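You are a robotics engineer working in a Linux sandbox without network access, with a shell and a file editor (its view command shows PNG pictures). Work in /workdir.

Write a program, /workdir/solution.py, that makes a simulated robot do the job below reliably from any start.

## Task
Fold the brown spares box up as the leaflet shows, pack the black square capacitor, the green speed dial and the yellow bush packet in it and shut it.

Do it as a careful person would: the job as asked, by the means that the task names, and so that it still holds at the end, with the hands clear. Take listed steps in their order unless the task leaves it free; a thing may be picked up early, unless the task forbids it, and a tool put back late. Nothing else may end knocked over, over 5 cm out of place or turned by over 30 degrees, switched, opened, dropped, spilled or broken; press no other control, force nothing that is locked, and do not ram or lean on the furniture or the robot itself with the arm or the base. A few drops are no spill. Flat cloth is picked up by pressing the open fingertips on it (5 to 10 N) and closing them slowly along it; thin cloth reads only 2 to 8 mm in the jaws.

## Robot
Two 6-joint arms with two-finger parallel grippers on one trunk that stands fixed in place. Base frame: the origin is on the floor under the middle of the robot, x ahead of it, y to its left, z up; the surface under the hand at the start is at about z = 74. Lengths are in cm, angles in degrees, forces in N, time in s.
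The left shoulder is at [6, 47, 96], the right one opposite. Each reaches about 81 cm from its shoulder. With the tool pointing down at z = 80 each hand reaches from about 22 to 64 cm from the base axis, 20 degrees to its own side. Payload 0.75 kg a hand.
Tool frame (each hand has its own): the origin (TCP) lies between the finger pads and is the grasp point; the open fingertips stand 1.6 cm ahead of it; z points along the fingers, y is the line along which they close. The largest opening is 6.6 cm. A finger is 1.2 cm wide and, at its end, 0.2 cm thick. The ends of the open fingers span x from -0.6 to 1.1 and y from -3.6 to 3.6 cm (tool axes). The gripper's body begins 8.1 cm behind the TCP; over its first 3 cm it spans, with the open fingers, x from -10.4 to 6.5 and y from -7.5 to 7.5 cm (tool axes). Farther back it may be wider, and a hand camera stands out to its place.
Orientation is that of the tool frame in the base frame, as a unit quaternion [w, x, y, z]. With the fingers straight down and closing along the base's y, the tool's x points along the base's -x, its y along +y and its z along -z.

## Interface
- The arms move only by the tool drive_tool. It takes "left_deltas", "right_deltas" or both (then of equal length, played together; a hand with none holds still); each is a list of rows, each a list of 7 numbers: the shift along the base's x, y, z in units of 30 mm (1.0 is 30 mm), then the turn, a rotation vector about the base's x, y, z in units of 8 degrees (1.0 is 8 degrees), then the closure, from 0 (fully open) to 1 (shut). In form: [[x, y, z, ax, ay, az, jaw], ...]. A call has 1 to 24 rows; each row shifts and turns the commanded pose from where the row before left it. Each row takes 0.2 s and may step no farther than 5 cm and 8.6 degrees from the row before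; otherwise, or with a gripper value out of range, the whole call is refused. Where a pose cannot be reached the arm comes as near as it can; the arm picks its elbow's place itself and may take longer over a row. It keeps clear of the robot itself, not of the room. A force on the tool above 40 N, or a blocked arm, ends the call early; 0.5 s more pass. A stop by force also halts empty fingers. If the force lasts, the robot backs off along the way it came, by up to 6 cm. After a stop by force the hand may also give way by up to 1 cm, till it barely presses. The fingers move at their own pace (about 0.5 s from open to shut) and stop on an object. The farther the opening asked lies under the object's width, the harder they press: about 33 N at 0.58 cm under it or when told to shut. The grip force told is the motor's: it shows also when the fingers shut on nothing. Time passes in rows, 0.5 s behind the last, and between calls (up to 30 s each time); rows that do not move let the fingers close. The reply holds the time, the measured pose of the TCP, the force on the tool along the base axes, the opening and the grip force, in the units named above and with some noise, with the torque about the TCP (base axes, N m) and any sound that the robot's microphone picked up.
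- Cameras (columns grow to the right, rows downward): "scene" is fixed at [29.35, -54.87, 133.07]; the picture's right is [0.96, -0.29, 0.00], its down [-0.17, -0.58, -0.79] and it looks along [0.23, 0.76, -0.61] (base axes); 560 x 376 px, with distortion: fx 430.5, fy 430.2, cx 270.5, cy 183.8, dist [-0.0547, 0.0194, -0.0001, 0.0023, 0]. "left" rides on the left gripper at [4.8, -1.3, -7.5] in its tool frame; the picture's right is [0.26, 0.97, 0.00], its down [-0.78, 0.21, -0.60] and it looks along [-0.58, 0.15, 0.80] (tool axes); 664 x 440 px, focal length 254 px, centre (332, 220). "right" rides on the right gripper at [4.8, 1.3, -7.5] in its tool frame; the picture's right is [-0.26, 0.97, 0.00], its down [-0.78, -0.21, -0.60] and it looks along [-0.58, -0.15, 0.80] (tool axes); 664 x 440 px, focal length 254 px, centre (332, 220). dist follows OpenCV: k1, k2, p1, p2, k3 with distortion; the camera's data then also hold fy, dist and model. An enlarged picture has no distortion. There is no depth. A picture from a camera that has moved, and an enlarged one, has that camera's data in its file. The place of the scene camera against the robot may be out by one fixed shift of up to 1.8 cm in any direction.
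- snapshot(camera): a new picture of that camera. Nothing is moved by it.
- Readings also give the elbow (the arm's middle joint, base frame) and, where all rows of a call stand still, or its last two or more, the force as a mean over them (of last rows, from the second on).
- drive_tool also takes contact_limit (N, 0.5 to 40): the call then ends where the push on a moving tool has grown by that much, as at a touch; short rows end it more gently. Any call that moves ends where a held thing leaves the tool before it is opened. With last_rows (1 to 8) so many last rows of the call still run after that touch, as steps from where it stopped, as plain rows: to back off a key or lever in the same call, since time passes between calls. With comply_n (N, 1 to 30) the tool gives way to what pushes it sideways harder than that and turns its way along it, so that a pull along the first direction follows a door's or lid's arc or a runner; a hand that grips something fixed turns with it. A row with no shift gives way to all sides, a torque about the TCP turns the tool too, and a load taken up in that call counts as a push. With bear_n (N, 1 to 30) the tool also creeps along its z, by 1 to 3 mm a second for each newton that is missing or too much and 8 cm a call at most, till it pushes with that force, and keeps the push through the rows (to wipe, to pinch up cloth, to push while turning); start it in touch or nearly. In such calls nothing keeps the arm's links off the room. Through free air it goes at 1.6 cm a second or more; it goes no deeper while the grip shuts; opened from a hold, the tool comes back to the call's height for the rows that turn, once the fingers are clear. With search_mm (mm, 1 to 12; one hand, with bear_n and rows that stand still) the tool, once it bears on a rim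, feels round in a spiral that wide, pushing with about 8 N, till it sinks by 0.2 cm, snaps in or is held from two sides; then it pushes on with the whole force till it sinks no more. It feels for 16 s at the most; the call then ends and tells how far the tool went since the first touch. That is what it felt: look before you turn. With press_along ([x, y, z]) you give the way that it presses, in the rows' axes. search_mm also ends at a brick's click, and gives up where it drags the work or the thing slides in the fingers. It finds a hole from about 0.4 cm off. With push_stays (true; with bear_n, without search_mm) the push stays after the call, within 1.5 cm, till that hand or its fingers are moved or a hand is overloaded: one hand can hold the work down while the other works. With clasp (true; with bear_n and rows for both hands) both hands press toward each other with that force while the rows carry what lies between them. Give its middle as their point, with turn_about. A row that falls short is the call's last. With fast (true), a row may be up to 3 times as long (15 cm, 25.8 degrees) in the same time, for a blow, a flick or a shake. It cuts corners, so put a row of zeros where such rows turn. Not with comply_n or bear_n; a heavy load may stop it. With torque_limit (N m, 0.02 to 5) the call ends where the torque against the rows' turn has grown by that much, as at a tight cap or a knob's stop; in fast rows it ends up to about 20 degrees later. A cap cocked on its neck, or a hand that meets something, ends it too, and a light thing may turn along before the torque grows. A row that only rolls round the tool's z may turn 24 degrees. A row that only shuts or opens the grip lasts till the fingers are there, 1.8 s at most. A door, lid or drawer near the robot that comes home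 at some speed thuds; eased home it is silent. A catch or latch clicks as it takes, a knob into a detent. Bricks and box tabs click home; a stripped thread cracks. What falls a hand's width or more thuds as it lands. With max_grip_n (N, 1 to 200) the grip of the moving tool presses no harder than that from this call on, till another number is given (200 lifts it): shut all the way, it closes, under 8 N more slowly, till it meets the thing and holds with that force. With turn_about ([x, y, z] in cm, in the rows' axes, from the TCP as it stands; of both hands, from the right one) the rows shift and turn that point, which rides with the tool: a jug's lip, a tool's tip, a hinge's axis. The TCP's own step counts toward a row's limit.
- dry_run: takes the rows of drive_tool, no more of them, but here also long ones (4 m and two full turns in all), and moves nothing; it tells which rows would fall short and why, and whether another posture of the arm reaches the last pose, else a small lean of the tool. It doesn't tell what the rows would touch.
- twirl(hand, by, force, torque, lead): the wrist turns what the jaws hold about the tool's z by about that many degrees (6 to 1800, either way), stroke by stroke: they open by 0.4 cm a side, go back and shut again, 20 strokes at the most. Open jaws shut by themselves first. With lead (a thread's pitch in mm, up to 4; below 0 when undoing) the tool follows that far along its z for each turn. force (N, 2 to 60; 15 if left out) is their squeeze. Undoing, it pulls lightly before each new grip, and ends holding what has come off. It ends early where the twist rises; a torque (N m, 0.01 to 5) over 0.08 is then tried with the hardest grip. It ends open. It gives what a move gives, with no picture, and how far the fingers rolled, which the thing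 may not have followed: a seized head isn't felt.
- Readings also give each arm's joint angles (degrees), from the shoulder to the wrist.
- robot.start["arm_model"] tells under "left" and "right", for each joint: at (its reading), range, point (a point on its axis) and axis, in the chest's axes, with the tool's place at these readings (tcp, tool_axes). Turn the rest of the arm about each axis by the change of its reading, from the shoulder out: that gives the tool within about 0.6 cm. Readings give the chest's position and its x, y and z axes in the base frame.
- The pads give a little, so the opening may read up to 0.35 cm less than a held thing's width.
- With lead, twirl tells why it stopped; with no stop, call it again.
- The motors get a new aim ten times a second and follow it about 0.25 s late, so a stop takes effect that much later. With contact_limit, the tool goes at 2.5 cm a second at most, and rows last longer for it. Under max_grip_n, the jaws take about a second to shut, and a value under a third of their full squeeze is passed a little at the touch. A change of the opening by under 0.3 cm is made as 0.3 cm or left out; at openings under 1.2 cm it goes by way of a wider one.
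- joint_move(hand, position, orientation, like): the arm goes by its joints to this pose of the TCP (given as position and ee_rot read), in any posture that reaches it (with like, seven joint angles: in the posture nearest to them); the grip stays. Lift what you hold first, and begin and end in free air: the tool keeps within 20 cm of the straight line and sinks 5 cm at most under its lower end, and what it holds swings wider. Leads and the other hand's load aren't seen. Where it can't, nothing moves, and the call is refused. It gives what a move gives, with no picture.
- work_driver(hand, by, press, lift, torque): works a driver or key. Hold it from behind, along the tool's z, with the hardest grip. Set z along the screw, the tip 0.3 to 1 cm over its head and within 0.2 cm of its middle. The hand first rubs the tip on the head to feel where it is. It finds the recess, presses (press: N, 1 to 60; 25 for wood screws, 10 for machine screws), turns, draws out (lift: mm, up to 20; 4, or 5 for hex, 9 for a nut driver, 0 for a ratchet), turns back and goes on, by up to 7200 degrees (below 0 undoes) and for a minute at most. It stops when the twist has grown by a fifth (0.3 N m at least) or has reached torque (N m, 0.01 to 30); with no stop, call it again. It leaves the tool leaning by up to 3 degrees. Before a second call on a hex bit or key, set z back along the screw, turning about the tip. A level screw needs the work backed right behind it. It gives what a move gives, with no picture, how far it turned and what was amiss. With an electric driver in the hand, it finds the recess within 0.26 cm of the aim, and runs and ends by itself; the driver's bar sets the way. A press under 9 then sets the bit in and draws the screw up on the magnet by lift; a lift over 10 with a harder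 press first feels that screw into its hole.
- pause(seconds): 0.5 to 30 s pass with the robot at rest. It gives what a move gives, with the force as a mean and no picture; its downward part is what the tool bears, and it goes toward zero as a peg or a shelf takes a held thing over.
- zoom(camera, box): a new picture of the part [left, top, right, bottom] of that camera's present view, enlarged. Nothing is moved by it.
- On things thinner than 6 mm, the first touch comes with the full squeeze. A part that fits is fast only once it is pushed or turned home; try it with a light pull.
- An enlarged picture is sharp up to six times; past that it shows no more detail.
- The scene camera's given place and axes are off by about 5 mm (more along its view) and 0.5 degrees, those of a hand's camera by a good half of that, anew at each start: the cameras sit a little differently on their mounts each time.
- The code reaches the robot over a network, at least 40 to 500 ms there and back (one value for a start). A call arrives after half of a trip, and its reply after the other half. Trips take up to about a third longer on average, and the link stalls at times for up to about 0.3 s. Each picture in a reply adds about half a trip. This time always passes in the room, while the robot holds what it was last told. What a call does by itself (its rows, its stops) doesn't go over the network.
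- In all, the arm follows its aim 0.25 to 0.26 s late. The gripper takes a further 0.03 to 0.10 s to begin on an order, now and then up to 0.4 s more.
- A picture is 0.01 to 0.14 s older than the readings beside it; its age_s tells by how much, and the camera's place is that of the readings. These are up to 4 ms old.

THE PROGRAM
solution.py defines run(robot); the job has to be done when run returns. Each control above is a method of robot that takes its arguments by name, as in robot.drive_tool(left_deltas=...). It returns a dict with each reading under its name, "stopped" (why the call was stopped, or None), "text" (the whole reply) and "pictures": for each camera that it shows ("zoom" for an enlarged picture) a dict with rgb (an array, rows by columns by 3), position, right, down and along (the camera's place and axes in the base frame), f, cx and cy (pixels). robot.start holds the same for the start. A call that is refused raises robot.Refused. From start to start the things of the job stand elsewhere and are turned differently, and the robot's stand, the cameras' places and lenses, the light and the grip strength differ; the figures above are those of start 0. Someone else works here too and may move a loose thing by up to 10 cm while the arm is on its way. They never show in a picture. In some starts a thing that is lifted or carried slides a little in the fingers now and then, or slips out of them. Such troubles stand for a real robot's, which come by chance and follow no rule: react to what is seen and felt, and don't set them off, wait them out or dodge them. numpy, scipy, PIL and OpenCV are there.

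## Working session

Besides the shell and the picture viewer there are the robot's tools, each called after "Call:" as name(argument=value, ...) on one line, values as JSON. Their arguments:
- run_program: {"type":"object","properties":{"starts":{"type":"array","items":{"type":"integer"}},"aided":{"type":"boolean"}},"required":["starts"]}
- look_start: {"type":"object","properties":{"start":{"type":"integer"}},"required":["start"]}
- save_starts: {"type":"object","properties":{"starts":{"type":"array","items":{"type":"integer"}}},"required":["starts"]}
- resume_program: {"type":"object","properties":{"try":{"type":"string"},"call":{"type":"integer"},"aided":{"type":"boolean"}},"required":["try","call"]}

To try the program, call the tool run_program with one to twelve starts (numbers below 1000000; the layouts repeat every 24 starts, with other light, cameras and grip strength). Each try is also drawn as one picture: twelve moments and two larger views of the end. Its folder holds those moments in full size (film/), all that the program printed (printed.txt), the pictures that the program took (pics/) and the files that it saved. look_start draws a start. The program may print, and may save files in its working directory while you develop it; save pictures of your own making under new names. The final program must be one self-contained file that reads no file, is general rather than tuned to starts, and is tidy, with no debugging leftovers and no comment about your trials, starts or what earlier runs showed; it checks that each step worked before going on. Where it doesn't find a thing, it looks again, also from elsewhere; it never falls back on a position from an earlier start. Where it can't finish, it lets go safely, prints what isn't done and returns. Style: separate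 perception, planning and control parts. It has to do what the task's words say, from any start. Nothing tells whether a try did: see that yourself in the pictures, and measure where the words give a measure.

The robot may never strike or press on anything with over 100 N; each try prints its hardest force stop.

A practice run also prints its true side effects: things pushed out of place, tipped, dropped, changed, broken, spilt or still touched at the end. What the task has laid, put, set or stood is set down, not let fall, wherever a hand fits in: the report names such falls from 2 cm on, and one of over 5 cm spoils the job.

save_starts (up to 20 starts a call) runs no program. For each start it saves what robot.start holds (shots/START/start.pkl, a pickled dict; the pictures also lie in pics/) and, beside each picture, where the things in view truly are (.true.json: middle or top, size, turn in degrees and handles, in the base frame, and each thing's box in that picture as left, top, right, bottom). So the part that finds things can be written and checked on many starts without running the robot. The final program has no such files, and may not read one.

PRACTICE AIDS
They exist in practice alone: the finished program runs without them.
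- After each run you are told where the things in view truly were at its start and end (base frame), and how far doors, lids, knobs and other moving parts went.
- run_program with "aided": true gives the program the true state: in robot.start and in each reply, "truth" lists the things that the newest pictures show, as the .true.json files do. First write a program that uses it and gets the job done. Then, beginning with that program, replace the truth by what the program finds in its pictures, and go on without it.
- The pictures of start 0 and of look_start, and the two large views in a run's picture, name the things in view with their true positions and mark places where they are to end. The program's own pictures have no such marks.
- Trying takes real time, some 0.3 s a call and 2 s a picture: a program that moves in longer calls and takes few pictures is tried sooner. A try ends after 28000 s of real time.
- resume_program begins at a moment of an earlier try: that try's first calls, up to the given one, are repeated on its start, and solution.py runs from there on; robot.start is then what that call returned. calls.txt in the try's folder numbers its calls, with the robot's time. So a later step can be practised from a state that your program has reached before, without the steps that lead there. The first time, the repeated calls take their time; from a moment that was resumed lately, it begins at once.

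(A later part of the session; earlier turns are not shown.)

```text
truly, at the start (base frame, cm): brown spares box middle [40.7, 14.2, 74.1], turned 16.0 degrees; black square capacitor middle [61.0, 18.4, 74.9], turned 34.0 degrees; brown spares box inside top [40.6, 14.3, 74.3], turned 16.0 degrees; green speed dial middle [63.0, 9.2, 74.9], turned 169.0 degrees; yellow bush packet middle [58.4, -1.6, 74.9], turned -77.0 degrees; brown spares box left front ear middle [33.3, 0.9, 74.1], turned to -0.0 degrees (shut 90.0, open 0.0); brown spares box back wall middle [37.7, 24.6, 74.1], turned to -0.0 degrees (shut 90.0, open 0.0); brown spares box left back ear middle [27.3, 21.5, 74.1], turned to 0.0 degrees (shut 90.0, open 0.0); brown spares box inner wall middle [45.3, -1.9, 74.1], turned to -0.0 degrees (shut 90.0, open 0.0); brown spares box wall top middle [44.5, 0.9, 74.1], turned to -0.0 degrees (shut 90.0, open 0.0); brown spares box lid middle [34.8, 34.5, 74.1], turned to 0.0 degrees (shut 90.0, open 0.0); brown spares box front wall middle [43.7, 3.8, 74.1], turned to -0.0 degrees (shut 90.0, open 0.0); brown spares box left lid wing middle [25.4, 32.1, 74.1], turned to 0.0 degrees (shut 90.0, open 0.0); brown spares box left side middle [30.3, 11.2, 74.1], turned to -0.0 degrees (shut 90.0, open 0.0); brown spares box right back ear middle [48.1, 27.5, 74.1], turned to 0.0 degrees (shut 90.0, open 0.0); brown spares box right lid wing middle [44.1, 37.5, 74.1], turned to 0.0 degrees (shut 90.0, open 0.0)
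truly, at the end (base frame, cm): brown spares box middle [38.2, -7.3, 74.1], turned -8.0 degrees; brown spares box inside top [38.2, -7.2, 74.3], turned -8.0 degrees; brown spares box wall top middle [37.1, -15.1, 79.5], turned to 80.4 degrees (shut 90.0, open 0.0); brown spares box lid middle [38.3, -6.6, 79.2], turned to 93.8 degrees (shut 90.0, open 0.0); brown spares box inner wall middle [37.1, -14.7, 76.9], turned to 98.7 degrees (shut 90.0, open 0.0); brown spares box lid flap middle [37.2, -14.3, 76.8], turned to 86.1 degrees (shut 90.0, open 0.0); brown spares box front wall middle [37.0, -15.4, 76.8], turned to 89.6 degrees (shut 90.0, open 0.0); brown spares box left lid wing middle [30.8, -5.8, 77.2], turned to 94.8 degrees (shut 90.0, open 0.0); brown spares box left side middle [30.2, -6.2, 76.8], turned to 91.4 degrees (shut 90.0, open 0.0); brown spares box back wall middle [39.4, 0.9, 76.8], turned to 87.7 degrees (shut 90.0, open 0.0); brown spares box right side middle [46.3, -8.5, 76.8], turned to 89.7 degrees (shut 90.0, open 0.0); small folded blue t-shirt middle [40.0, -32.0, 77.1], turned -89.0 degrees; small folded grey t-shirt middle [40.3, -31.5, 75.0], turned -91.0 degrees; leaflet middle [77.7, 14.0, 87.3], turned -90.0 degrees
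truly, parts that move: brown spares box left front ear turns from 90 (shut) to 0 (open) degrees: -0 at the start, -41.7 to 149.5 on the way, 89.6 at the end; brown spares box back wall turns from 90 (shut) to 0 (open) degrees: -0 at the start, -1.2 to 90.5 on the way, 87.7 at the end; brown spares box left back ear turns from 90 (shut) to 0 (open) degrees: 0 at the start, -41.7 to 152.2 on the way, 89.6 at the end; brown spares box inner wall turns from 90 (shut) to 0 (open) degrees: -0 at the start, -0 to 133.1 on the way, 98.7 at the end; brown spares box wall top turns from 90 (shut) to 0 (open) degrees: -0 at the start, -2.6 to 80.7 on the way, 80.4 at the end; brown spares box lid turns from 90 (shut) to 0 (open) degrees: 0 at the start, -0.3 to 93.9 on the way, 93.8 at the end; brown spares box front wall turns from 90 (shut) to 0 (open) degrees: -0 at the start, -0 to 90.5 on the way, 89.6 at the end; brown spares box left lid wing turns from 90 (shut) to 0 (open) degrees: 0 at the start, 0 to 172 on the way, 94.8 at the end

start 143: the program ran to its end; ended at 1629 s after 884 calls; force stops 0; side effects: none; picture: runs/095_start143/film.png
truly, at the start (base frame, cm): brown spares box middle [36.1, 17.2, 74.1], turned 18.0 degrees; black square capacitor middle [57.7, 26.0, 74.9], turned 69.0 degrees; brown spares box inside top [36.1, 17.4, 74.3], turned 18.0 degrees; green speed dial middle [55.8, 2.7, 74.9], turned 21.0 degrees; yellow bush packet middle [56.8, -6.1, 74.9], turned -121.0 degrees; brown spares box inner wall middle [41.4, 1.3, 74.1], turned to -0.0 degrees (shut 90.0, open 0.0); brown spares box left front ear middle [29.2, 3.7, 74.1], turned to -0.0 degrees (shut 90.0, open 0.0); brown spares box wall top middle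 [40.5, 4.1, 74.1], turned to -0.0 degrees (shut 90.0, open 0.0); brown spares box front wall middle [39.5, 7.0, 74.1], turned to -0.0 degrees (shut 90.0, open 0.0); small folded blue t-shirt middle [40.0, -32.0, 77.1], turned -89.0 degrees; small folded grey t-shirt middle [40.3, -31.6, 75.0], turned -91.0 degrees; brown spares box back wall middle [32.8, 27.5, 74.1], turned to -0.0 degrees (shut 90.0, open 0.0); brown spares box left side middle [25.9, 13.9, 74.1], turned to -0.0 degrees (shut 90.0, open 0.0); brown spares box right front ear middle [49.8, 10.4, 74.1], turned to -0.0 degrees (shut 90.0, open 0.0); brown spares box right back ear middle [43.0, 30.8, 74.1], turned to 0.0 degrees (shut 90.0, open 0.0); brown spares box right side middle [46.4, 20.6, 74.1], turned to -0.0 degrees (shut 90.0, open 0.0)
truly, at the end (base frame, cm): brown spares box inside top [41.1, -3.7, 74.3], turned -1.0 degrees; brown spares box wall top middle [40.9, -11.7, 79.5], turned to 80.0 degrees (shut 90.0, open 0.0); brown spares box lid middle [41.1, -3.1, 79.1], turned to 94.7 degrees (shut 90.0, open 0.0); brown spares box inner wall middle [40.9, -11.3, 77.0], turned to 99.1 degrees (shut 90.0, open 0.0); brown spares box front wall middle [40.9, -12.0, 76.8], turned to 89.6 degrees (shut 90.0, open 0.0); brown spares box left lid wing middle [33.6, -3.2, 77.1], turned to 94.4 degrees (shut 90.0, open 0.0); brown spares box lid flap middle [40.9, -10.8, 76.6], turned to 85.1 degrees (shut 90.0, open 0.0); brown spares box left side middle [33.0, -3.6, 76.8], turned to 91.4 degrees (shut 90.0, open 0.0); brown spares box back wall middle [41.3, 4.4, 76.8], turned to 87.8 degrees (shut 90.0, open 0.0); brown spares box right side middle [49.2, -4.0, 76.8], turned to 89.7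 degrees (shut 90.0, open 0.0); small folded blue t-shirt middle [40.0, -32.0, 77.1], turned -89.0 degrees; small folded grey t-shirt middle [40.3, -31.6, 75.0], turned -91.0 degrees; leaflet middle [77.7, 14.0, 87.3], turned -90.0 degrees
truly, parts that move: brown spares box inner wall turns from 90 (shut) to 0 (open) degrees: -0 at the start, -0 to 129.8 on the way, 99.1 at the end; brown spares box left front ear turns from 90 (shut) to 0 (open) degrees: -0 at the start, -35.2 to 149.8 on the way, 89.6 at the end; brown spares box wall top turns from 90 (shut) to 0 (open) degrees: -0 at the start, -2.7 to 80.4 on the way, 80 at the end; brown spares box front wall turns from 90 (shut) to 0 (open) degrees: -0 at the start, -0 to 90.5 on the way, 89.6 at the end; brown spares box back wall turns from 90 (shut) to 0 (open) degrees: -0 at the start, -1.4 to 90.5 on the way, 87.8 at the end; brown spares box left side turns from 90 (shut) to 0 (open) degrees: -0 at the start, -0 to 148.5 on the way, 91.4 at the end; brown spares box right front ear turns from 90 (shut) to 0 (open) degrees: -0 at the start, -27.9 to 139.2 on the way, 89.6 at the end; brown spares box right back ear turns from 90 (shut) to 0 (open) degrees: 0 at the start, -27.9 to 152.4 on the way, 89.5 at the end

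start 144: the program ran to its end; ended at 1638 s after 934 calls; force stops 0; side effects: none; picture: runs/095_start144/film.png
truly, at the start (base frame, cm): brown spares box middle [37.1, 3.4, 74.1], turned -4.0 degrees; black square capacitor middle [58.7, 20.3, 74.9], turned 47.0 degrees; brown spares box inside top [37.1, 3.6, 74.3], turned -4.0 degrees; green speed dial middle [56.0, 27.1, 74.9], turned 176.0 degrees; yellow bush packet middle [59.9, 10.9, 74.9], turned 162.0 degrees; brown spares box lid flap middle [39.0, 34.3, 74.1], turned to 0.0 degrees (shut 90.0, open 0.0); brown spares box right lid wing middle [48.2, 24.2, 74.1], turned to 0.0 degrees (shut 90.0, open 0.0); brown spares box lid middle [38.4, 24.5, 74.1], turned to 0.0 degrees (shut 90.0, open 0.0); brown spares box front wall middle [36.4, -7.4, 74.1], turned to -0.0 degrees (shut 90.0, open 0.0); brown spares box wall top middle [36.2, -10.4, 74.1], turned to -0.0 degrees (shut 90.0, open 0.0); brown spares box inner wall middle [36.1, -13.3, 74.1], turned to 0.0 degrees (shut 90.0, open 0.0); brown spares box left lid wing middle [28.7, 25.4, 74.1], turned to 0.0 degrees (shut 90.0, open 0.0); brown spares box left front ear middle [25.7, -6.6, 74.1], turned to -0.0 degrees (shut 90.0, open 0.0); brown spares box back wall middle [37.8, 14.2, 74.1], turned to -0.0 degrees (shut 90.0, open 0.0); brown spares box right back ear middle [48.5, 13.5, 74.1], turned to 0.0 degrees (shut 90.0, open 0.0); brown spares box right front ear middle [47.2, -8.0, 74.1], turned to -0.0 degrees (shut 90.0, open 0.0)
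truly, at the end (base frame, cm): brown spares box middle [41.5, -5.2, 74.1], turned 0.0 degrees; brown spares box inside top [41.5, -5.1, 74.3], turned 0.0 degrees; brown spares box wall top middle [41.5, -13.1, 79.5], turned to 80.1 degrees (shut 90.0, open 0.0); brown spares box lid middle [41.5, -4.5, 79.1], turned to 94.7 degrees (shut 90.0, open 0.0); brown spares box inner wall middle [41.5, -12.7, 77.0], turned to 99.0 degrees (shut 90.0, open 0.0); brown spares box front wall middle [41.5, -13.4, 76.8], turned to 89.6 degrees (shut 90.0, open 0.0); brown spares box left lid wing middle [34.0, -4.8, 77.1], turned to 95.7 degrees (shut 90.0, open 0.0); brown spares box left side middle [33.4, -5.2, 76.8], turned to 91.4 degrees (shut 90.0, open 0.0); brown spares box lid flap middle [41.5, -12.3, 76.6], turned to 85.1 degrees (shut 90.0, open 0.0); brown spares box back wall middle [41.5, 3.0, 76.8], turned to 87.8 degrees (shut 90.0, open 0.0); brown spares box right side middle [49.7, -5.3, 76.8], turned to 89.7 degrees (shut 90.0, open 0.0); small folded blue t-shirt middle [40.0, -32.0, 77.1], turned -89.0 degrees; small folded grey t-shirt middle [40.3, -31.6, 75.0], turned -91.0 degrees; leaflet middle [77.7, 14.0, 87.3], turned -90.0 degrees
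truly, parts that move: brown spares box lid flap turns from 90 (shut) to 0 (open) degrees: 0 at the start, 0 to 140.9 on the way, 85.1 at the end; brown spares box right lid wing turns from 90 (shut) to 0 (open) degrees: 0 at the start, 0 to 172 on the way, 96.3 at the end; brown spares box lid turns from 90 (shut) to 0 (open) degrees: 0 at the start, -0.4 to 94.7 on the way, 94.7 at the end; brown spares box front wall turns from 90 (shut) to 0 (open) degrees: -0 at the start, -0 to 90.5 on the way, 89.6 at the end; brown spares box wall top turns from 90 (shut) to 0 (open) degrees: -0 at the start, -1.6 to 80.5 on the way, 80.1 at the end; brown spares box inner wall turns from 90 (shut) to 0 (open) degrees: 0 at the start, 0 to 134.4 on the way, 99 at the end; brown spares box left lid wing turns from 90 (shut) to 0 (open) degrees: 0 at the start, 0 to 172 on the way, 95.7 at the end; brown spares box left front ear turns from 90 (shut) to 0 (open) degrees: -0 at the start, -57.5 to 152 on the way, 89.6 at the end

start 145: the program ran to its end; ended at 1809 s after 1025 calls; force stops 0; side effects: none; picture: runs/095_start145/film.png
truly, at the start (base frame, cm): brown spares box middle [38.6, 16.5, 74.1], turned 21.0 degrees; black square capacitor middle [60.5, 15.8, 74.9], turned -176.0 degrees; brown spares box inside top [38.5, 16.6, 74.3], turned 21.0 degrees; green speed dial middle [60.6, 6.0, 74.9], turned -134.0 degrees; yellow bush packet middle [58.4, -7.5, 74.9], turned 177.0 degrees; brown spares box back wall middle [34.6, 26.5, 74.1], turned to -0.0 degrees (shut 90.0, open 0.0); brown spares box left back ear middle [24.6, 22.5, 74.1], turned to 0.0 degrees (shut 90.0, open 0.0); brown spares box left side middle [28.5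, 12.5, 74.1], turned to -0.0 degrees (shut 90.0, open 0.0); brown spares box right back ear middle [44.7, 30.4, 74.1], turned to 0.0 degrees (shut 90.0, open 0.0); brown spares box right side middle [48.6, 20.4, 74.1], turned to -0.0 degrees (shut 90.0, open 0.0); brown spares box left front ear middle [32.5, 2.5, 74.1], turned to -0.0 degrees (shut 90.0, open 0.0); brown spares box lid middle [30.8, 36.1, 74.1], turned to 0.0 degrees (shut 90.0, open 0.0); brown spares box left lid wing middle [21.6, 32.9, 74.1], turned to 0.0 degrees (shut 90.0, open 0.0); brown spares box inner wall middle [44.7, 0.9, 74.1], turned to -0.0 degrees (shut 90.0, open 0.0); brown spares box front wall middle [42.5, 6.4, 74.1], turned to -0.0 degrees (shut 90.0, open 0.0); brown spares box wall top middle [43.6, 3.6, 74.1], turned to -0.0 degrees (shut 90.0, open 0.0)
truly, at the end (base frame, cm): brown spares box middle [38.4, -5.2, 74.1], turned -9.0 degrees; brown spares box inside top [38.5, -5.0, 74.3], turned -9.0 degrees; brown spares box wall top middle [37.2, -13.0, 79.5], turned to 80.2 degrees (shut 90.0, open 0.0); brown spares box lid middle [38.6, -4.5, 79.1], turned to 94.5 degrees (shut 90.0, open 0.0); brown spares box inner wall middle [37.3, -12.6, 76.9], turned to 98.9 degrees (shut 90.0, open 0.0); brown spares box front wall middle [37.1, -13.3, 76.8], turned to 89.6 degrees (shut 90.0, open 0.0); brown spares box lid flap middle [37.3, -12.1, 76.6], turned to 85.3 degrees (shut 90.0, open 0.0); brown spares box left lid wing middle [31.1, -3.6, 77.1], turned to 95.5 degrees (shut 90.0, open 0.0); brown spares box left side middle [30.5, -3.9, 76.8], turned to 91.4 degrees (shut 90.0, open 0.0); brown spares box back wall middle [39.8, 2.9, 76.8], turned to 87.9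 degrees (shut 90.0, open 0.0); brown spares box right side middle [46.5, -6.5, 76.8], turned to 89.7 degrees (shut 90.0, open 0.0); small folded blue t-shirt middle [40.0, -32.0, 77.1], turned -89.0 degrees; small folded grey t-shirt middle [40.3, -31.6, 75.0], turned -91.0 degrees; leaflet middle [77.2, 12.8, 87.3], turned -92.0 degrees
truly, parts that move: brown spares box back wall turns from 90 (shut) to 0 (open) degrees: -0 at the start, -0.6 to 90.5 on the way, 87.9 at the end; brown spares box left back ear turns from 90 (shut) to 0 (open) degrees: 0 at the start, -46.6 to 151.9 on the way, 90.1 at the end; brown spares box left side turns from 90 (shut) to 0 (open) degrees: -0 at the start, -0 to 151.4 on the way, 91.4 at the end; brown spares box right back ear turns from 90 (shut) to 0 (open) degrees: 0 at the start, -27.9 to 156.2 on the way, 90.5 at the end; brown spares box right side turns from 90 (shut) to 0 (open) degrees: -0 at the start, -0 to 146.8 on the way, 89.7 at the end; brown spares box left front ear turns from 90 (shut) to 0 (open) degrees: -0 at the start, -46.7 to 150.4 on the way, 89.6 at the end; brown spares box lid turns from 90 (shut) to 0 (open) degrees: 0 at the start, -0.4 to 94.7 on the way, 94.5 at the end; brown spares box left lid wing turns from 90 (shut) to 0 (open) degrees: 0 at the start, 0 to 172 on the way, 95.5 at the end

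start 146: the program ran to its end; ended at 1746 s after 895 calls; force stops 0; side effects: none; picture: runs/095_start146/film.png
truly, at the start (base frame, cm): brown spares box middle [35.8, 4.2, 74.1], turned 31.0 degrees; black square capacitor middle [56.4, 31.7, 74.9], turned 74.0 degrees; brown spares box inside top [35.7, 4.3, 74.3], turned 31.0 degrees; green speed dial middle [58.4, -0.5, 74.9], turned -169.0 degrees; yellow bush packet middle [54.0, 12.6, 74.9], turned -157.0 degrees; brown spares box right lid wing middle [33.2, 27.6, 74.1], turned to 0.0 degrees (shut 90.0, open 0.0); brown spares box right back ear middle [39.6, 18.9, 74.1], turned to 0.0 degrees (shut 90.0, open 0.0); long spacer middle [36.8, 56.5, 78.6], turned 90.0 degrees; brown spares box lid middle [25.0, 22.4, 74.1], turned to -0.0 degrees (shut 90.0, open 0.0); brown spares box left side middle [26.4, -1.3, 74.1], turned to -0.0 degrees (shut 90.0, open 0.0); brown spares box left front ear middle [31.9, -10.6, 74.1], turned to -0.0 degrees (shut 90.0, open 0.0); brown spares box back wall middle [30.3, 13.5, 74.1], turned to -0.0 degrees (shut 90.0, open 0.0); brown spares box right side middle [45.1, 9.7, 74.1], turned to -0.0 degrees (shut 90.0, open 0.0); brown spares box lid flap middle [20.0, 30.8, 74.1], turned to 0.0 degrees (shut 90.0, open 0.0); brown spares box front wall middle [41.3, -5.1, 74.1], turned to -0.0 degrees (shut 90.0, open 0.0); brown spares box wall top middle [42.8, -7.7, 74.1], turned to -0.0 degrees (shut 90.0, open 0.0)
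truly, at the end (base frame, cm): brown spares box middle [38.6, -6.7, 74.1], turned -1.0 degrees; brown spares box inside top [38.6, -6.5, 74.3], turned -1.0 degrees; brown spares box wall top middle [38.4, -14.6, 79.5], turned to 80.4 degrees (shut 90.0, open 0.0); brown spares box lid middle [38.6, -6.0, 79.1], turned to 94.6 degrees (shut 90.0, open 0.0); brown spares box inner wall middle [38.4, -14.2, 76.9], turned to 98.8 degrees (shut 90.0, open 0.0); brown spares box front wall middle [38.4, -14.9, 76.8], turned to 89.6 degrees (shut 90.0, open 0.0); brown spares box lid flap middle [38.4, -13.7, 76.6], turned to 85.2 degrees (shut 90.0, open 0.0); brown spares box left lid wing middle [31.1, -6.1, 77.1], turned to 96.6 degrees (shut 90.0, open 0.0); brown spares box left side middle [30.5, -6.5, 76.8], turned to 91.4 degrees (shut 90.0, open 0.0); brown spares box back wall middle [38.8, 1.5, 76.8], turned to 87.8 degrees (shut 90.0, open 0.0); brown spares box right side middle [46.8, -6.9, 76.8], turned to 89.7 degrees (shut 90.0, open 0.0); small folded blue t-shirt middle [40.0, -32.0, 77.1], turned -89.0 degrees; small folded grey t-shirt middle [40.3, -31.5, 75.0], turned -91.0 degrees; leaflet middle [74.5, 16.5, 87.3], turned -92.0 degrees
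truly, parts that move: brown spares box right lid wing turns from 90 (shut) to 0 (open) degrees: 0 at the start, 0 to 172 on the way, 97.2 at the end; brown spares box right back ear turns from 90 (shut) to 0 (open) degrees: 0 at the start, -30.4 to 154.5 on the way, 90 at the end; brown spares box lid turns from 90 (shut) to 0 (open) degrees: -0 at the start, -0.5 to 94.6 on the way, 94.6 at the end; brown spares box left side turns from 90 (shut) to 0 (open) degrees: -0 at the start, -0 to 156.5 on the way, 91.4 at the end; brown spares box left front ear turns from 90 (shut) to 0 (open) degrees: -0 at the start, -64.2 to 149.7 on the way, 89.6 at the end; brown spares box back wall turns from 90 (shut) to 0 (open) degrees: -0 at the start, -1.4 to 90.5 on the way, 87.8 at the end; brown spares box right side turns from 90 (shut) to 0 (open) degrees: -0 at the start, -0 to 147.5 on the way, 89.7 at the end; brown spares box lid flap turns from 90 (shut) to 0 (open) degrees: 0 at the start, 0 to 144 on the way, 85.2 at the end

start 147: the program ran to its end; ended at 1490 s after 898 calls; force stops 0; side effects: none; picture: runs/095_start147/film.png
truly, at the start (base frame, cm): brown spares box middle [36.0, 3.7, 74.1], turned 11.0 degrees; black square capacitor middle [59.9, -1.2, 74.9], turned 38.0 degrees; brown spares box inside top [36.0, 3.9, 74.3], turned 11.0 degrees; green speed dial middle [58.4, 29.7, 74.9], turned 133.0 degrees; yellow bush packet middle [55.1, 17.4, 74.9], turned 53.0 degrees; brown spares box left side middle [25.4, 1.6, 74.1], turned to -0.0 degrees (shut 90.0, open 0.0); brown spares box left front ear middle [27.5, -8.9, 74.1], turned to -0.0 degrees (shut 90.0, open 0.0); brown spares box lid middle [32.0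, 24.4, 74.1], turned to 0.0 degrees (shut 90.0, open 0.0); brown spares box back wall middle [34.0, 14.3, 74.1], turned to -0.0 degrees (shut 90.0, open 0.0); brown spares box right lid wing middle [41.5, 26.6, 74.1], turned to 0.0 degrees (shut 90.0, open 0.0); brown spares box front wall middle [38.1, -6.9, 74.1], turned to -0.0 degrees (shut 90.0, open 0.0); brown spares box right back ear middle [44.6, 16.3, 74.1], turned to 0.0 degrees (shut 90.0, open 0.0); brown spares box wall top middle [38.7, -9.9, 74.1], turned to -0.0 degrees (shut 90.0, open 0.0); brown spares box inner wall middle [39.2, -12.8, 74.1], turned to 0.0 degrees (shut 90.0, open 0.0); brown spares box left lid wing middle [22.4, 22.9, 74.1], turned to 0.0 degrees (shut 90.0, open 0.0); brown spares box lid flap middle [30.1, 34.1, 74.1], turned to 0.0 degrees (shut 90.0, open 0.0)
truly, at the end (base frame, cm): brown spares box middle [37.6, -6.0, 74.1], turned -2.0 degrees; brown spares box inside top [37.6, -5.8, 74.3], turned -2.0 degrees; brown spares box wall top middle [37.4, -13.8, 79.5], turned to 80.2 degrees (shut 90.0, open 0.0); brown spares box lid middle [37.6, -5.3, 79.1], turned to 94.6 degrees (shut 90.0, open 0.0); brown spares box inner wall middle [37.4, -13.4, 76.9], turned to 98.9 degrees (shut 90.0, open 0.0); brown spares box front wall middle [37.4, -14.1, 76.8], turned to 89.6 degrees (shut 90.0, open 0.0); brown spares box lid flap middle [37.4, -13.0, 76.6], turned to 85.3 degrees (shut 90.0, open 0.0); brown spares box left lid wing middle [30.1, -5.3, 77.1], turned to 95.8 degrees (shut 90.0, open 0.0); brown spares box left side middle [29.5, -5.7, 76.8], turned to 91.4 degrees (shut 90.0, open 0.0); brown spares box back wall middle [37.9, 2.3, 76.8], turned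 to 87.8 degrees (shut 90.0, open 0.0); brown spares box right side middle [45.8, -6.2, 76.8], turned to 89.7 degrees (shut 90.0, open 0.0); small folded blue t-shirt middle [40.0, -32.0, 77.1], turned -89.0 degrees; small folded grey t-shirt middle [40.3, -31.6, 75.0], turned -91.0 degrees; leaflet middle [78.1, 16.2, 87.3], turned -91.0 degrees
truly, parts that move: brown spares box left side turns from 90 (shut) to 0 (open) degrees: -0 at the start, -0 to 156 on the way, 91.4 at the end; brown spares box left front ear turns from 90 (shut) to 0 (open) degrees: -0 at the start, -62.7 to 150.5 on the way, 89.6 at the end; brown spares box lid turns from 90 (shut) to 0 (open) degrees: 0 at the start, -0.4 to 94.6 on the way, 94.6 at the end; brown spares box back wall turns from 90 (shut) to 0 (open) degrees: -0 at the start, -1.5 to 90.5 on the way, 87.8 at the end; brown spares box right lid wing turns from 90 (shut) to 0 (open) degrees: 0 at the start, 0 to 172 on the way, 97 at the end; brown spares box front wall turns from 90 (shut) to 0 (open) degrees: -0 at the start, -0 to 90.6 on the way, 89.6 at the end; brown spares box right back ear turns from 90 (shut) to 0 (open) degrees: 0 at the start, -29.6 to 155.4 on the way, 89.5 at the end; brown spares box wall top turns from 90 (shut) to 0 (open) degrees: -0 at the start, -1.4 to 80.9 on the way, 80.2 at the end

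start 148: the program ran to its end; ended at 1597 s after 1023 calls; force stops 0; side effects: none; picture: runs/095_start148/film.png
truly, at the start (base frame, cm): brown spares box middle [42.4, 11.0, 74.1], turned 8.0 degrees; black square capacitor middle [62.6, 13.4, 74.9], turned 89.0 degrees; brown spares box inside top [42.4, 11.2, 74.3], turned 8.0 degrees; green speed dial middle [60.2, 21.8, 74.9], turned 168.0 degrees; yellow bush packet middle [60.8, -5.4, 74.9], turned 103.0 degrees; brown spares box left front ear middle [33.3, -1.1, 74.1], turned to -0.0 degrees (shut 90.0, open 0.0); brown spares box inner wall middle [44.8, -5.6, 74.1], turned to -0.0 degrees (shut 90.0, open 0.0); brown spares box wall top middle [44.4, -2.7, 74.1], turned to -0.0 degrees (shut 90.0, open 0.0); brown spares box front wall middle [44.0, 0.3, 74.1], turned to -0.0 degrees (shut 90.0, open 0.0); brown spares box left side middle [31.7, 9.5, 74.1], turned to -0.0 degrees (shut 90.0, open 0.0); brown spares box back wall middle [40.9, 21.7, 74.1], turned to -0.0 degrees (shut 90.0, open 0.0); brown spares box left back ear middle [30.2, 20.2, 74.1], turned to 0.0 degrees (shut 90.0, open 0.0); brown spares box lid middle [39.5, 31.9, 74.1], turned to 0.0 degrees (shut 90.0, open 0.0); brown spares box left lid wing middle [29.8, 30.9, 74.1], turned to 0.0 degrees (shut 90.0, open 0.0); brown spares box right front ear middle [54.6, 1.9, 74.1], turned to -0.0 degrees (shut 90.0, open 0.0); small folded blue t-shirt middle [40.0, -32.0, 77.1], turned -89.0 degrees
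truly, at the end (base frame, cm): brown spares box inside top [41.0, -3.3, 74.3], turned 1.0 degrees; brown spares box wall top middle [41.1, -11.4, 79.5], turned to 78.5 degrees (shut 90.0, open 0.0); brown spares box lid middle [41.0, -2.8, 79.1], turned to 94.7 degrees (shut 90.0, open 0.0); brown spares box inner wall middle [41.1, -11.0, 77.0], turned to 100.5 degrees (shut 90.0, open 0.0); brown spares box front wall middle [41.1, -11.7, 76.8], turned to 89.6 degrees (shut 90.0, open 0.0); brown spares box left lid wing middle [33.4, -3.2, 77.1], turned to 94.8 degrees (shut 90.0, open 0.0); brown spares box lid flap middle [41.1, -10.5, 76.6], turned to 85.1 degrees (shut 90.0, open 0.0); brown spares box left side middle [32.9, -3.6, 76.8], turned to 91.4 degrees (shut 90.0, open 0.0); brown spares box back wall middle [40.9, 4.7, 76.8], turned to 87.8 degrees (shut 90.0, open 0.0); brown spares box right side middle [49.1, -3.4, 76.8], turned to 89.7 degrees (shut 90.0, open 0.0); small folded blue t-shirt middle [40.0, -32.0, 77.1], turned -89.0 degrees; small folded grey t-shirt middle [40.3, -31.6, 75.0], turned -91.0 degrees; leaflet middle [77.7, 14.0, 87.3], turned -90.0 degrees
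truly, parts that move: brown spares box left front ear turns from 90 (shut) to 0 (open) degrees: -0 at the start, -48.3 to 150.5 on the way, 89.6 at the end; brown spares box inner wall turns from 90 (shut) to 0 (open) degrees: -0 at the start, -0 to 139.4 on the way, 100.5 at the end; brown spares box wall top turns from 90 (shut) to 0 (open) degrees: -0 at the start, -2.4 to 80.1 on the way, 78.5 at the end; brown spares box front wall turns from 90 (shut) to 0 (open) degrees: -0 at the start, -0 to 90.6 on the way, 89.6 at the end; brown spares box left side turns from 90 (shut) to 0 (open) degrees: -0 at the start, -0 to 151.8 on the way, 91.4 at the end; brown spares box back wall turns from 90 (shut) to 0 (open) degrees: -0 at the start, -1.4 to 90.5 on the way, 87.8 at the end; brown spares box left back ear turns from 90 (shut) to 0 (open) degrees: 0 at the start, -48.2 to 152.4 on the way, 89.5 at the end; brown spares box lid turns from 90 (shut) to 0 (open) degrees: 0 at the start, -0.4 to 94.7 on the way, 94.7 at the end

start 149: the program ran to its end; ended at 1527 s after 897 calls; force stops 0; side effects: none; picture: runs/095_start149/film.png
truly, at the start (base frame, cm): brown spares box middle [35.5, 11.4, 74.1], turned -15.0 degrees; black square capacitor middle [59.7, 15.3, 74.9], turned 88.0 degrees; brown spares box inside top [35.6, 11.6, 74.3], turned -15.0 degrees; green speed dial middle [51.5, -2.9, 74.9], turned -29.0 degrees; yellow bush packet middle [60.4, 26.6, 74.9], turned -21.0 degrees; brown spares box lid middle [40.9, 31.9, 74.1], turned to 0.0 degrees (shut 90.0, open 0.0); brown spares box inner wall middle [31.3, -4.8, 74.1], turned to -0.0 degrees (shut 90.0, open 0.0); brown spares box left lid wing middle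 [31.5, 34.7, 74.1], turned to 0.0 degrees (shut 90.0, open 0.0); brown spares box wall top middle [32.0, -1.9, 74.1], turned to -0.0 degrees (shut 90.0, open 0.0); brown spares box lid flap middle [43.4, 41.4, 74.1], turned to 0.0 degrees (shut 90.0, open 0.0); brown spares box back wall middle [38.3, 21.9, 74.1], turned to -0.0 degrees (shut 90.0, open 0.0); brown spares box front wall middle [32.8, 1.0, 74.1], turned to -0.0 degrees (shut 90.0, open 0.0); brown spares box right lid wing middle [50.4, 29.7, 74.1], turned to 0.0 degrees (shut 90.0, open 0.0); brown spares box right front ear middle [43.3, -1.7, 74.1], turned to -0.0 degrees (shut 90.0, open 0.0); brown spares box left back ear middle [27.8, 24.6, 74.1], turned to 0.0 degrees (shut 90.0, open 0.0); brown spares box right back ear middle [48.7, 19.1, 74.1], turned to 0.0 degrees (shut 90.0, open 0.0)
truly, at the end (base frame, cm): brown spares box middle [40.5, -4.8, 74.1], turned -1.0 degrees; brown spares box inside top [40.5, -4.6, 74.3], turned -1.0 degrees; brown spares box wall top middle [40.3, -12.6, 79.5], turned to 80.8 degrees (shut 90.0, open 0.0); brown spares box lid middle [40.5, -4.1, 79.1], turned to 94.7 degrees (shut 90.0, open 0.0); brown spares box inner wall middle [40.3, -12.3, 76.9], turned to 98.3 degrees (shut 90.0, open 0.0); brown spares box left lid wing middle [33.0, -4.2, 77.1], turned to 95.4 degrees (shut 90.0, open 0.0); brown spares box front wall middle [40.3, -13.0, 76.8], turned to 89.5 degrees (shut 90.0, open 0.0); brown spares box left side middle [32.4, -4.6, 76.8], turned to 91.4 degrees (shut 90.0, open 0.0); brown spares box lid flap middle [40.3, -11.8, 76.6], turned to 85.1 degrees (shut 90.0, open 0.0); brown spares box back wall middle [40.6, 3.5, 76.8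], turned to 87.8 degrees (shut 90.0, open 0.0); brown spares box right side middle [48.6, -5.0, 76.8], turned to 89.7 degrees (shut 90.0, open 0.0); small folded blue t-shirt middle [40.0, -32.0, 77.1], turned -89.0 degrees; small folded grey t-shirt middle [40.3, -31.6, 75.0], turned -91.0 degrees; leaflet middle [76.7, 13.4, 87.3], turned -90.0 degrees
truly, parts that move: brown spares box lid turns from 90 (shut) to 0 (open) degrees: 0 at the start, -0.4 to 94.7 on the way, 94.7 at the end; brown spares box inner wall turns from 90 (shut) to 0 (open) degrees: -0 at the start, -0 to 134.5 on the way, 98.3 at the end; brown spares box left lid wing turns from 90 (shut) to 0 (open) degrees: 0 at the start, 0 to 172 on the way, 95.4 at the end; brown spares box wall top turns from 90 (shut) to 0 (open) degrees: -0 at the start, -3.3 to 81.2 on the way, 80.8 at the end; brown spares box lid flap turns from 90 (shut) to 0 (open) degrees: 0 at the start, 0 to 139.5 on the way, 85.1 at the end; brown spares box back wall turns from 90 (shut) to 0 (open) degrees: -0 at the start, -1.4 to 90.5 on the way, 87.8 at the end; brown spares box front wall turns from 90 (shut) to 0 (open) degrees: -0 at the start, -0 to 90.5 on the way, 89.5 at the end; brown spares box right lid wing turns from 90 (shut) to 0 (open) degrees: 0 at the start, 0 to 172 on the way, 96.3 at the end

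start 150: the program ran to its end; ended at 1587 s after 895 calls; force stops 0; side effects: none; picture: runs/095_start150/film.png
truly, at the start (base frame, cm): brown spares box middle [42.2, 5.8, 74.1], turned -1.0 degrees; black square capacitor middle [63.1, 26.9, 74.9], turned -14.0 degrees; brown spares box inside top [42.2, 5.9, 74.3], turned -1.0 degrees; green speed dial middle [60.0, -1.3, 74.9], turned 5.0 degrees; yellow bush packet middle [64.0, -9.2, 74.9], turned -128.0 degrees; brown spares box left front ear middle [31.3, -4.9, 74.1], turned to -0.0 degrees (shut 90.0, open 0.0); brown spares box inner wall middle [42.0, -11.0, 74.1], turned to -0.0 degrees (shut 90.0, open 0.0); brown spares box wall top middle [42.0, -8.1, 74.1], turned to -0.0 degrees (shut 90.0, open 0.0); brown spares box left lid wing middle [32.7, 27.3, 74.1], turned to 0.0 degrees (shut 90.0, open 0.0); brown spares box front wall middle [42.1, -5.1, 74.1], turned to -0.0 degrees (shut 90.0, open 0.0); brown spares box left back ear middle [31.5, 16.6, 74.1], turned to 0.0 degrees (shut 90.0, open 0.0); brown spares box lid middle [42.4, 26.9, 74.1], turned to 0.0 degrees (shut 90.0, open 0.0); brown spares box back wall middle [42.3, 16.6, 74.1], turned to -0.0 degrees (shut 90.0, open 0.0); brown spares box left side middle [31.4, 5.9, 74.1], turned to -0.0 degrees (shut 90.0, open 0.0); brown spares box lid flap middle [42.5, 36.7, 74.1], turned to 0.0 degrees (shut 90.0, open 0.0); brown spares box right lid wing middle [52.2, 27.1, 74.1], turned to 0.0 degrees (shut 90.0, open 0.0)
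truly, at the end (base frame, cm): brown spares box inside top [39.6, -5.4, 74.3], turned -1.0 degrees; brown spares box wall top middle [39.5, -13.4, 79.5], turned to 80.3 degrees (shut 90.0, open 0.0); brown spares box lid middle [39.6, -4.9, 79.1], turned to 94.6 degrees (shut 90.0, open 0.0); brown spares box inner wall middle [39.5, -13.0, 76.9], turned to 98.8 degrees (shut 90.0, open 0.0); brown spares box left lid wing middle [32.1, -5.0, 77.1], turned to 95.6 degrees (shut 90.0, open 0.0); brown spares box front wall middle [39.4, -13.8, 76.8], turned to 89.6 degrees (shut 90.0, open 0.0); brown spares box left side middle [31.5, -5.4, 76.8], turned to 91.4 degrees (shut 90.0, open 0.0); brown spares box lid flap middle [39.5, -12.6, 76.6], turned to 85.2 degrees (shut 90.0, open 0.0); brown spares box back wall middle [39.7, 2.7, 76.8], turned to 87.8 degrees (shut 90.0, open 0.0); brown spares box right side middle [47.8, -5.7, 76.8], turned to 89.7 degrees (shut 90.0, open 0.0); small folded blue t-shirt middle [45.0, -37.0, 77.1], turned -89.0 degrees; small folded grey t-shirt middle [45.3, -36.6, 75.0], turned -91.0 degrees
truly, parts that move: brown spares box left front ear turns from 90 (shut) to 0 (open) degrees: -0 at the start, -48.1 to 148.6 on the way, 89.6 at the end; brown spares box inner wall turns from 90 (shut) to 0 (open) degrees: -0 at the start, -0 to 136.2 on the way, 98.8 at the end; brown spares box wall top turns from 90 (shut) to 0 (open) degrees: -0 at the start, -2.4 to 80.9 on the way, 80.3 at the end; brown spares box left lid wing turns from 90 (shut) to 0 (open) degrees: 0 at the start, 0 to 172 on the way, 95.6 at the end; brown spares box front wall turns from 90 (shut) to 0 (open) degrees: -0 at the start, -0 to 90.6 on the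 way, 89.6 at the end; brown spares box left back ear turns from 90 (shut) to 0 (open) degrees: 0 at the start, -48 to 154.1 on the way, 89.6 at the end; brown spares box lid turns from 90 (shut) to 0 (open) degrees: 0 at the start, -0.4 to 94.7 on the way, 94.6 at the end; brown spares box back wall turns from 90 (shut) to 0 (open) degrees: -0 at the start, -1.4 to 90.5 on the way, 87.8 at the end
```

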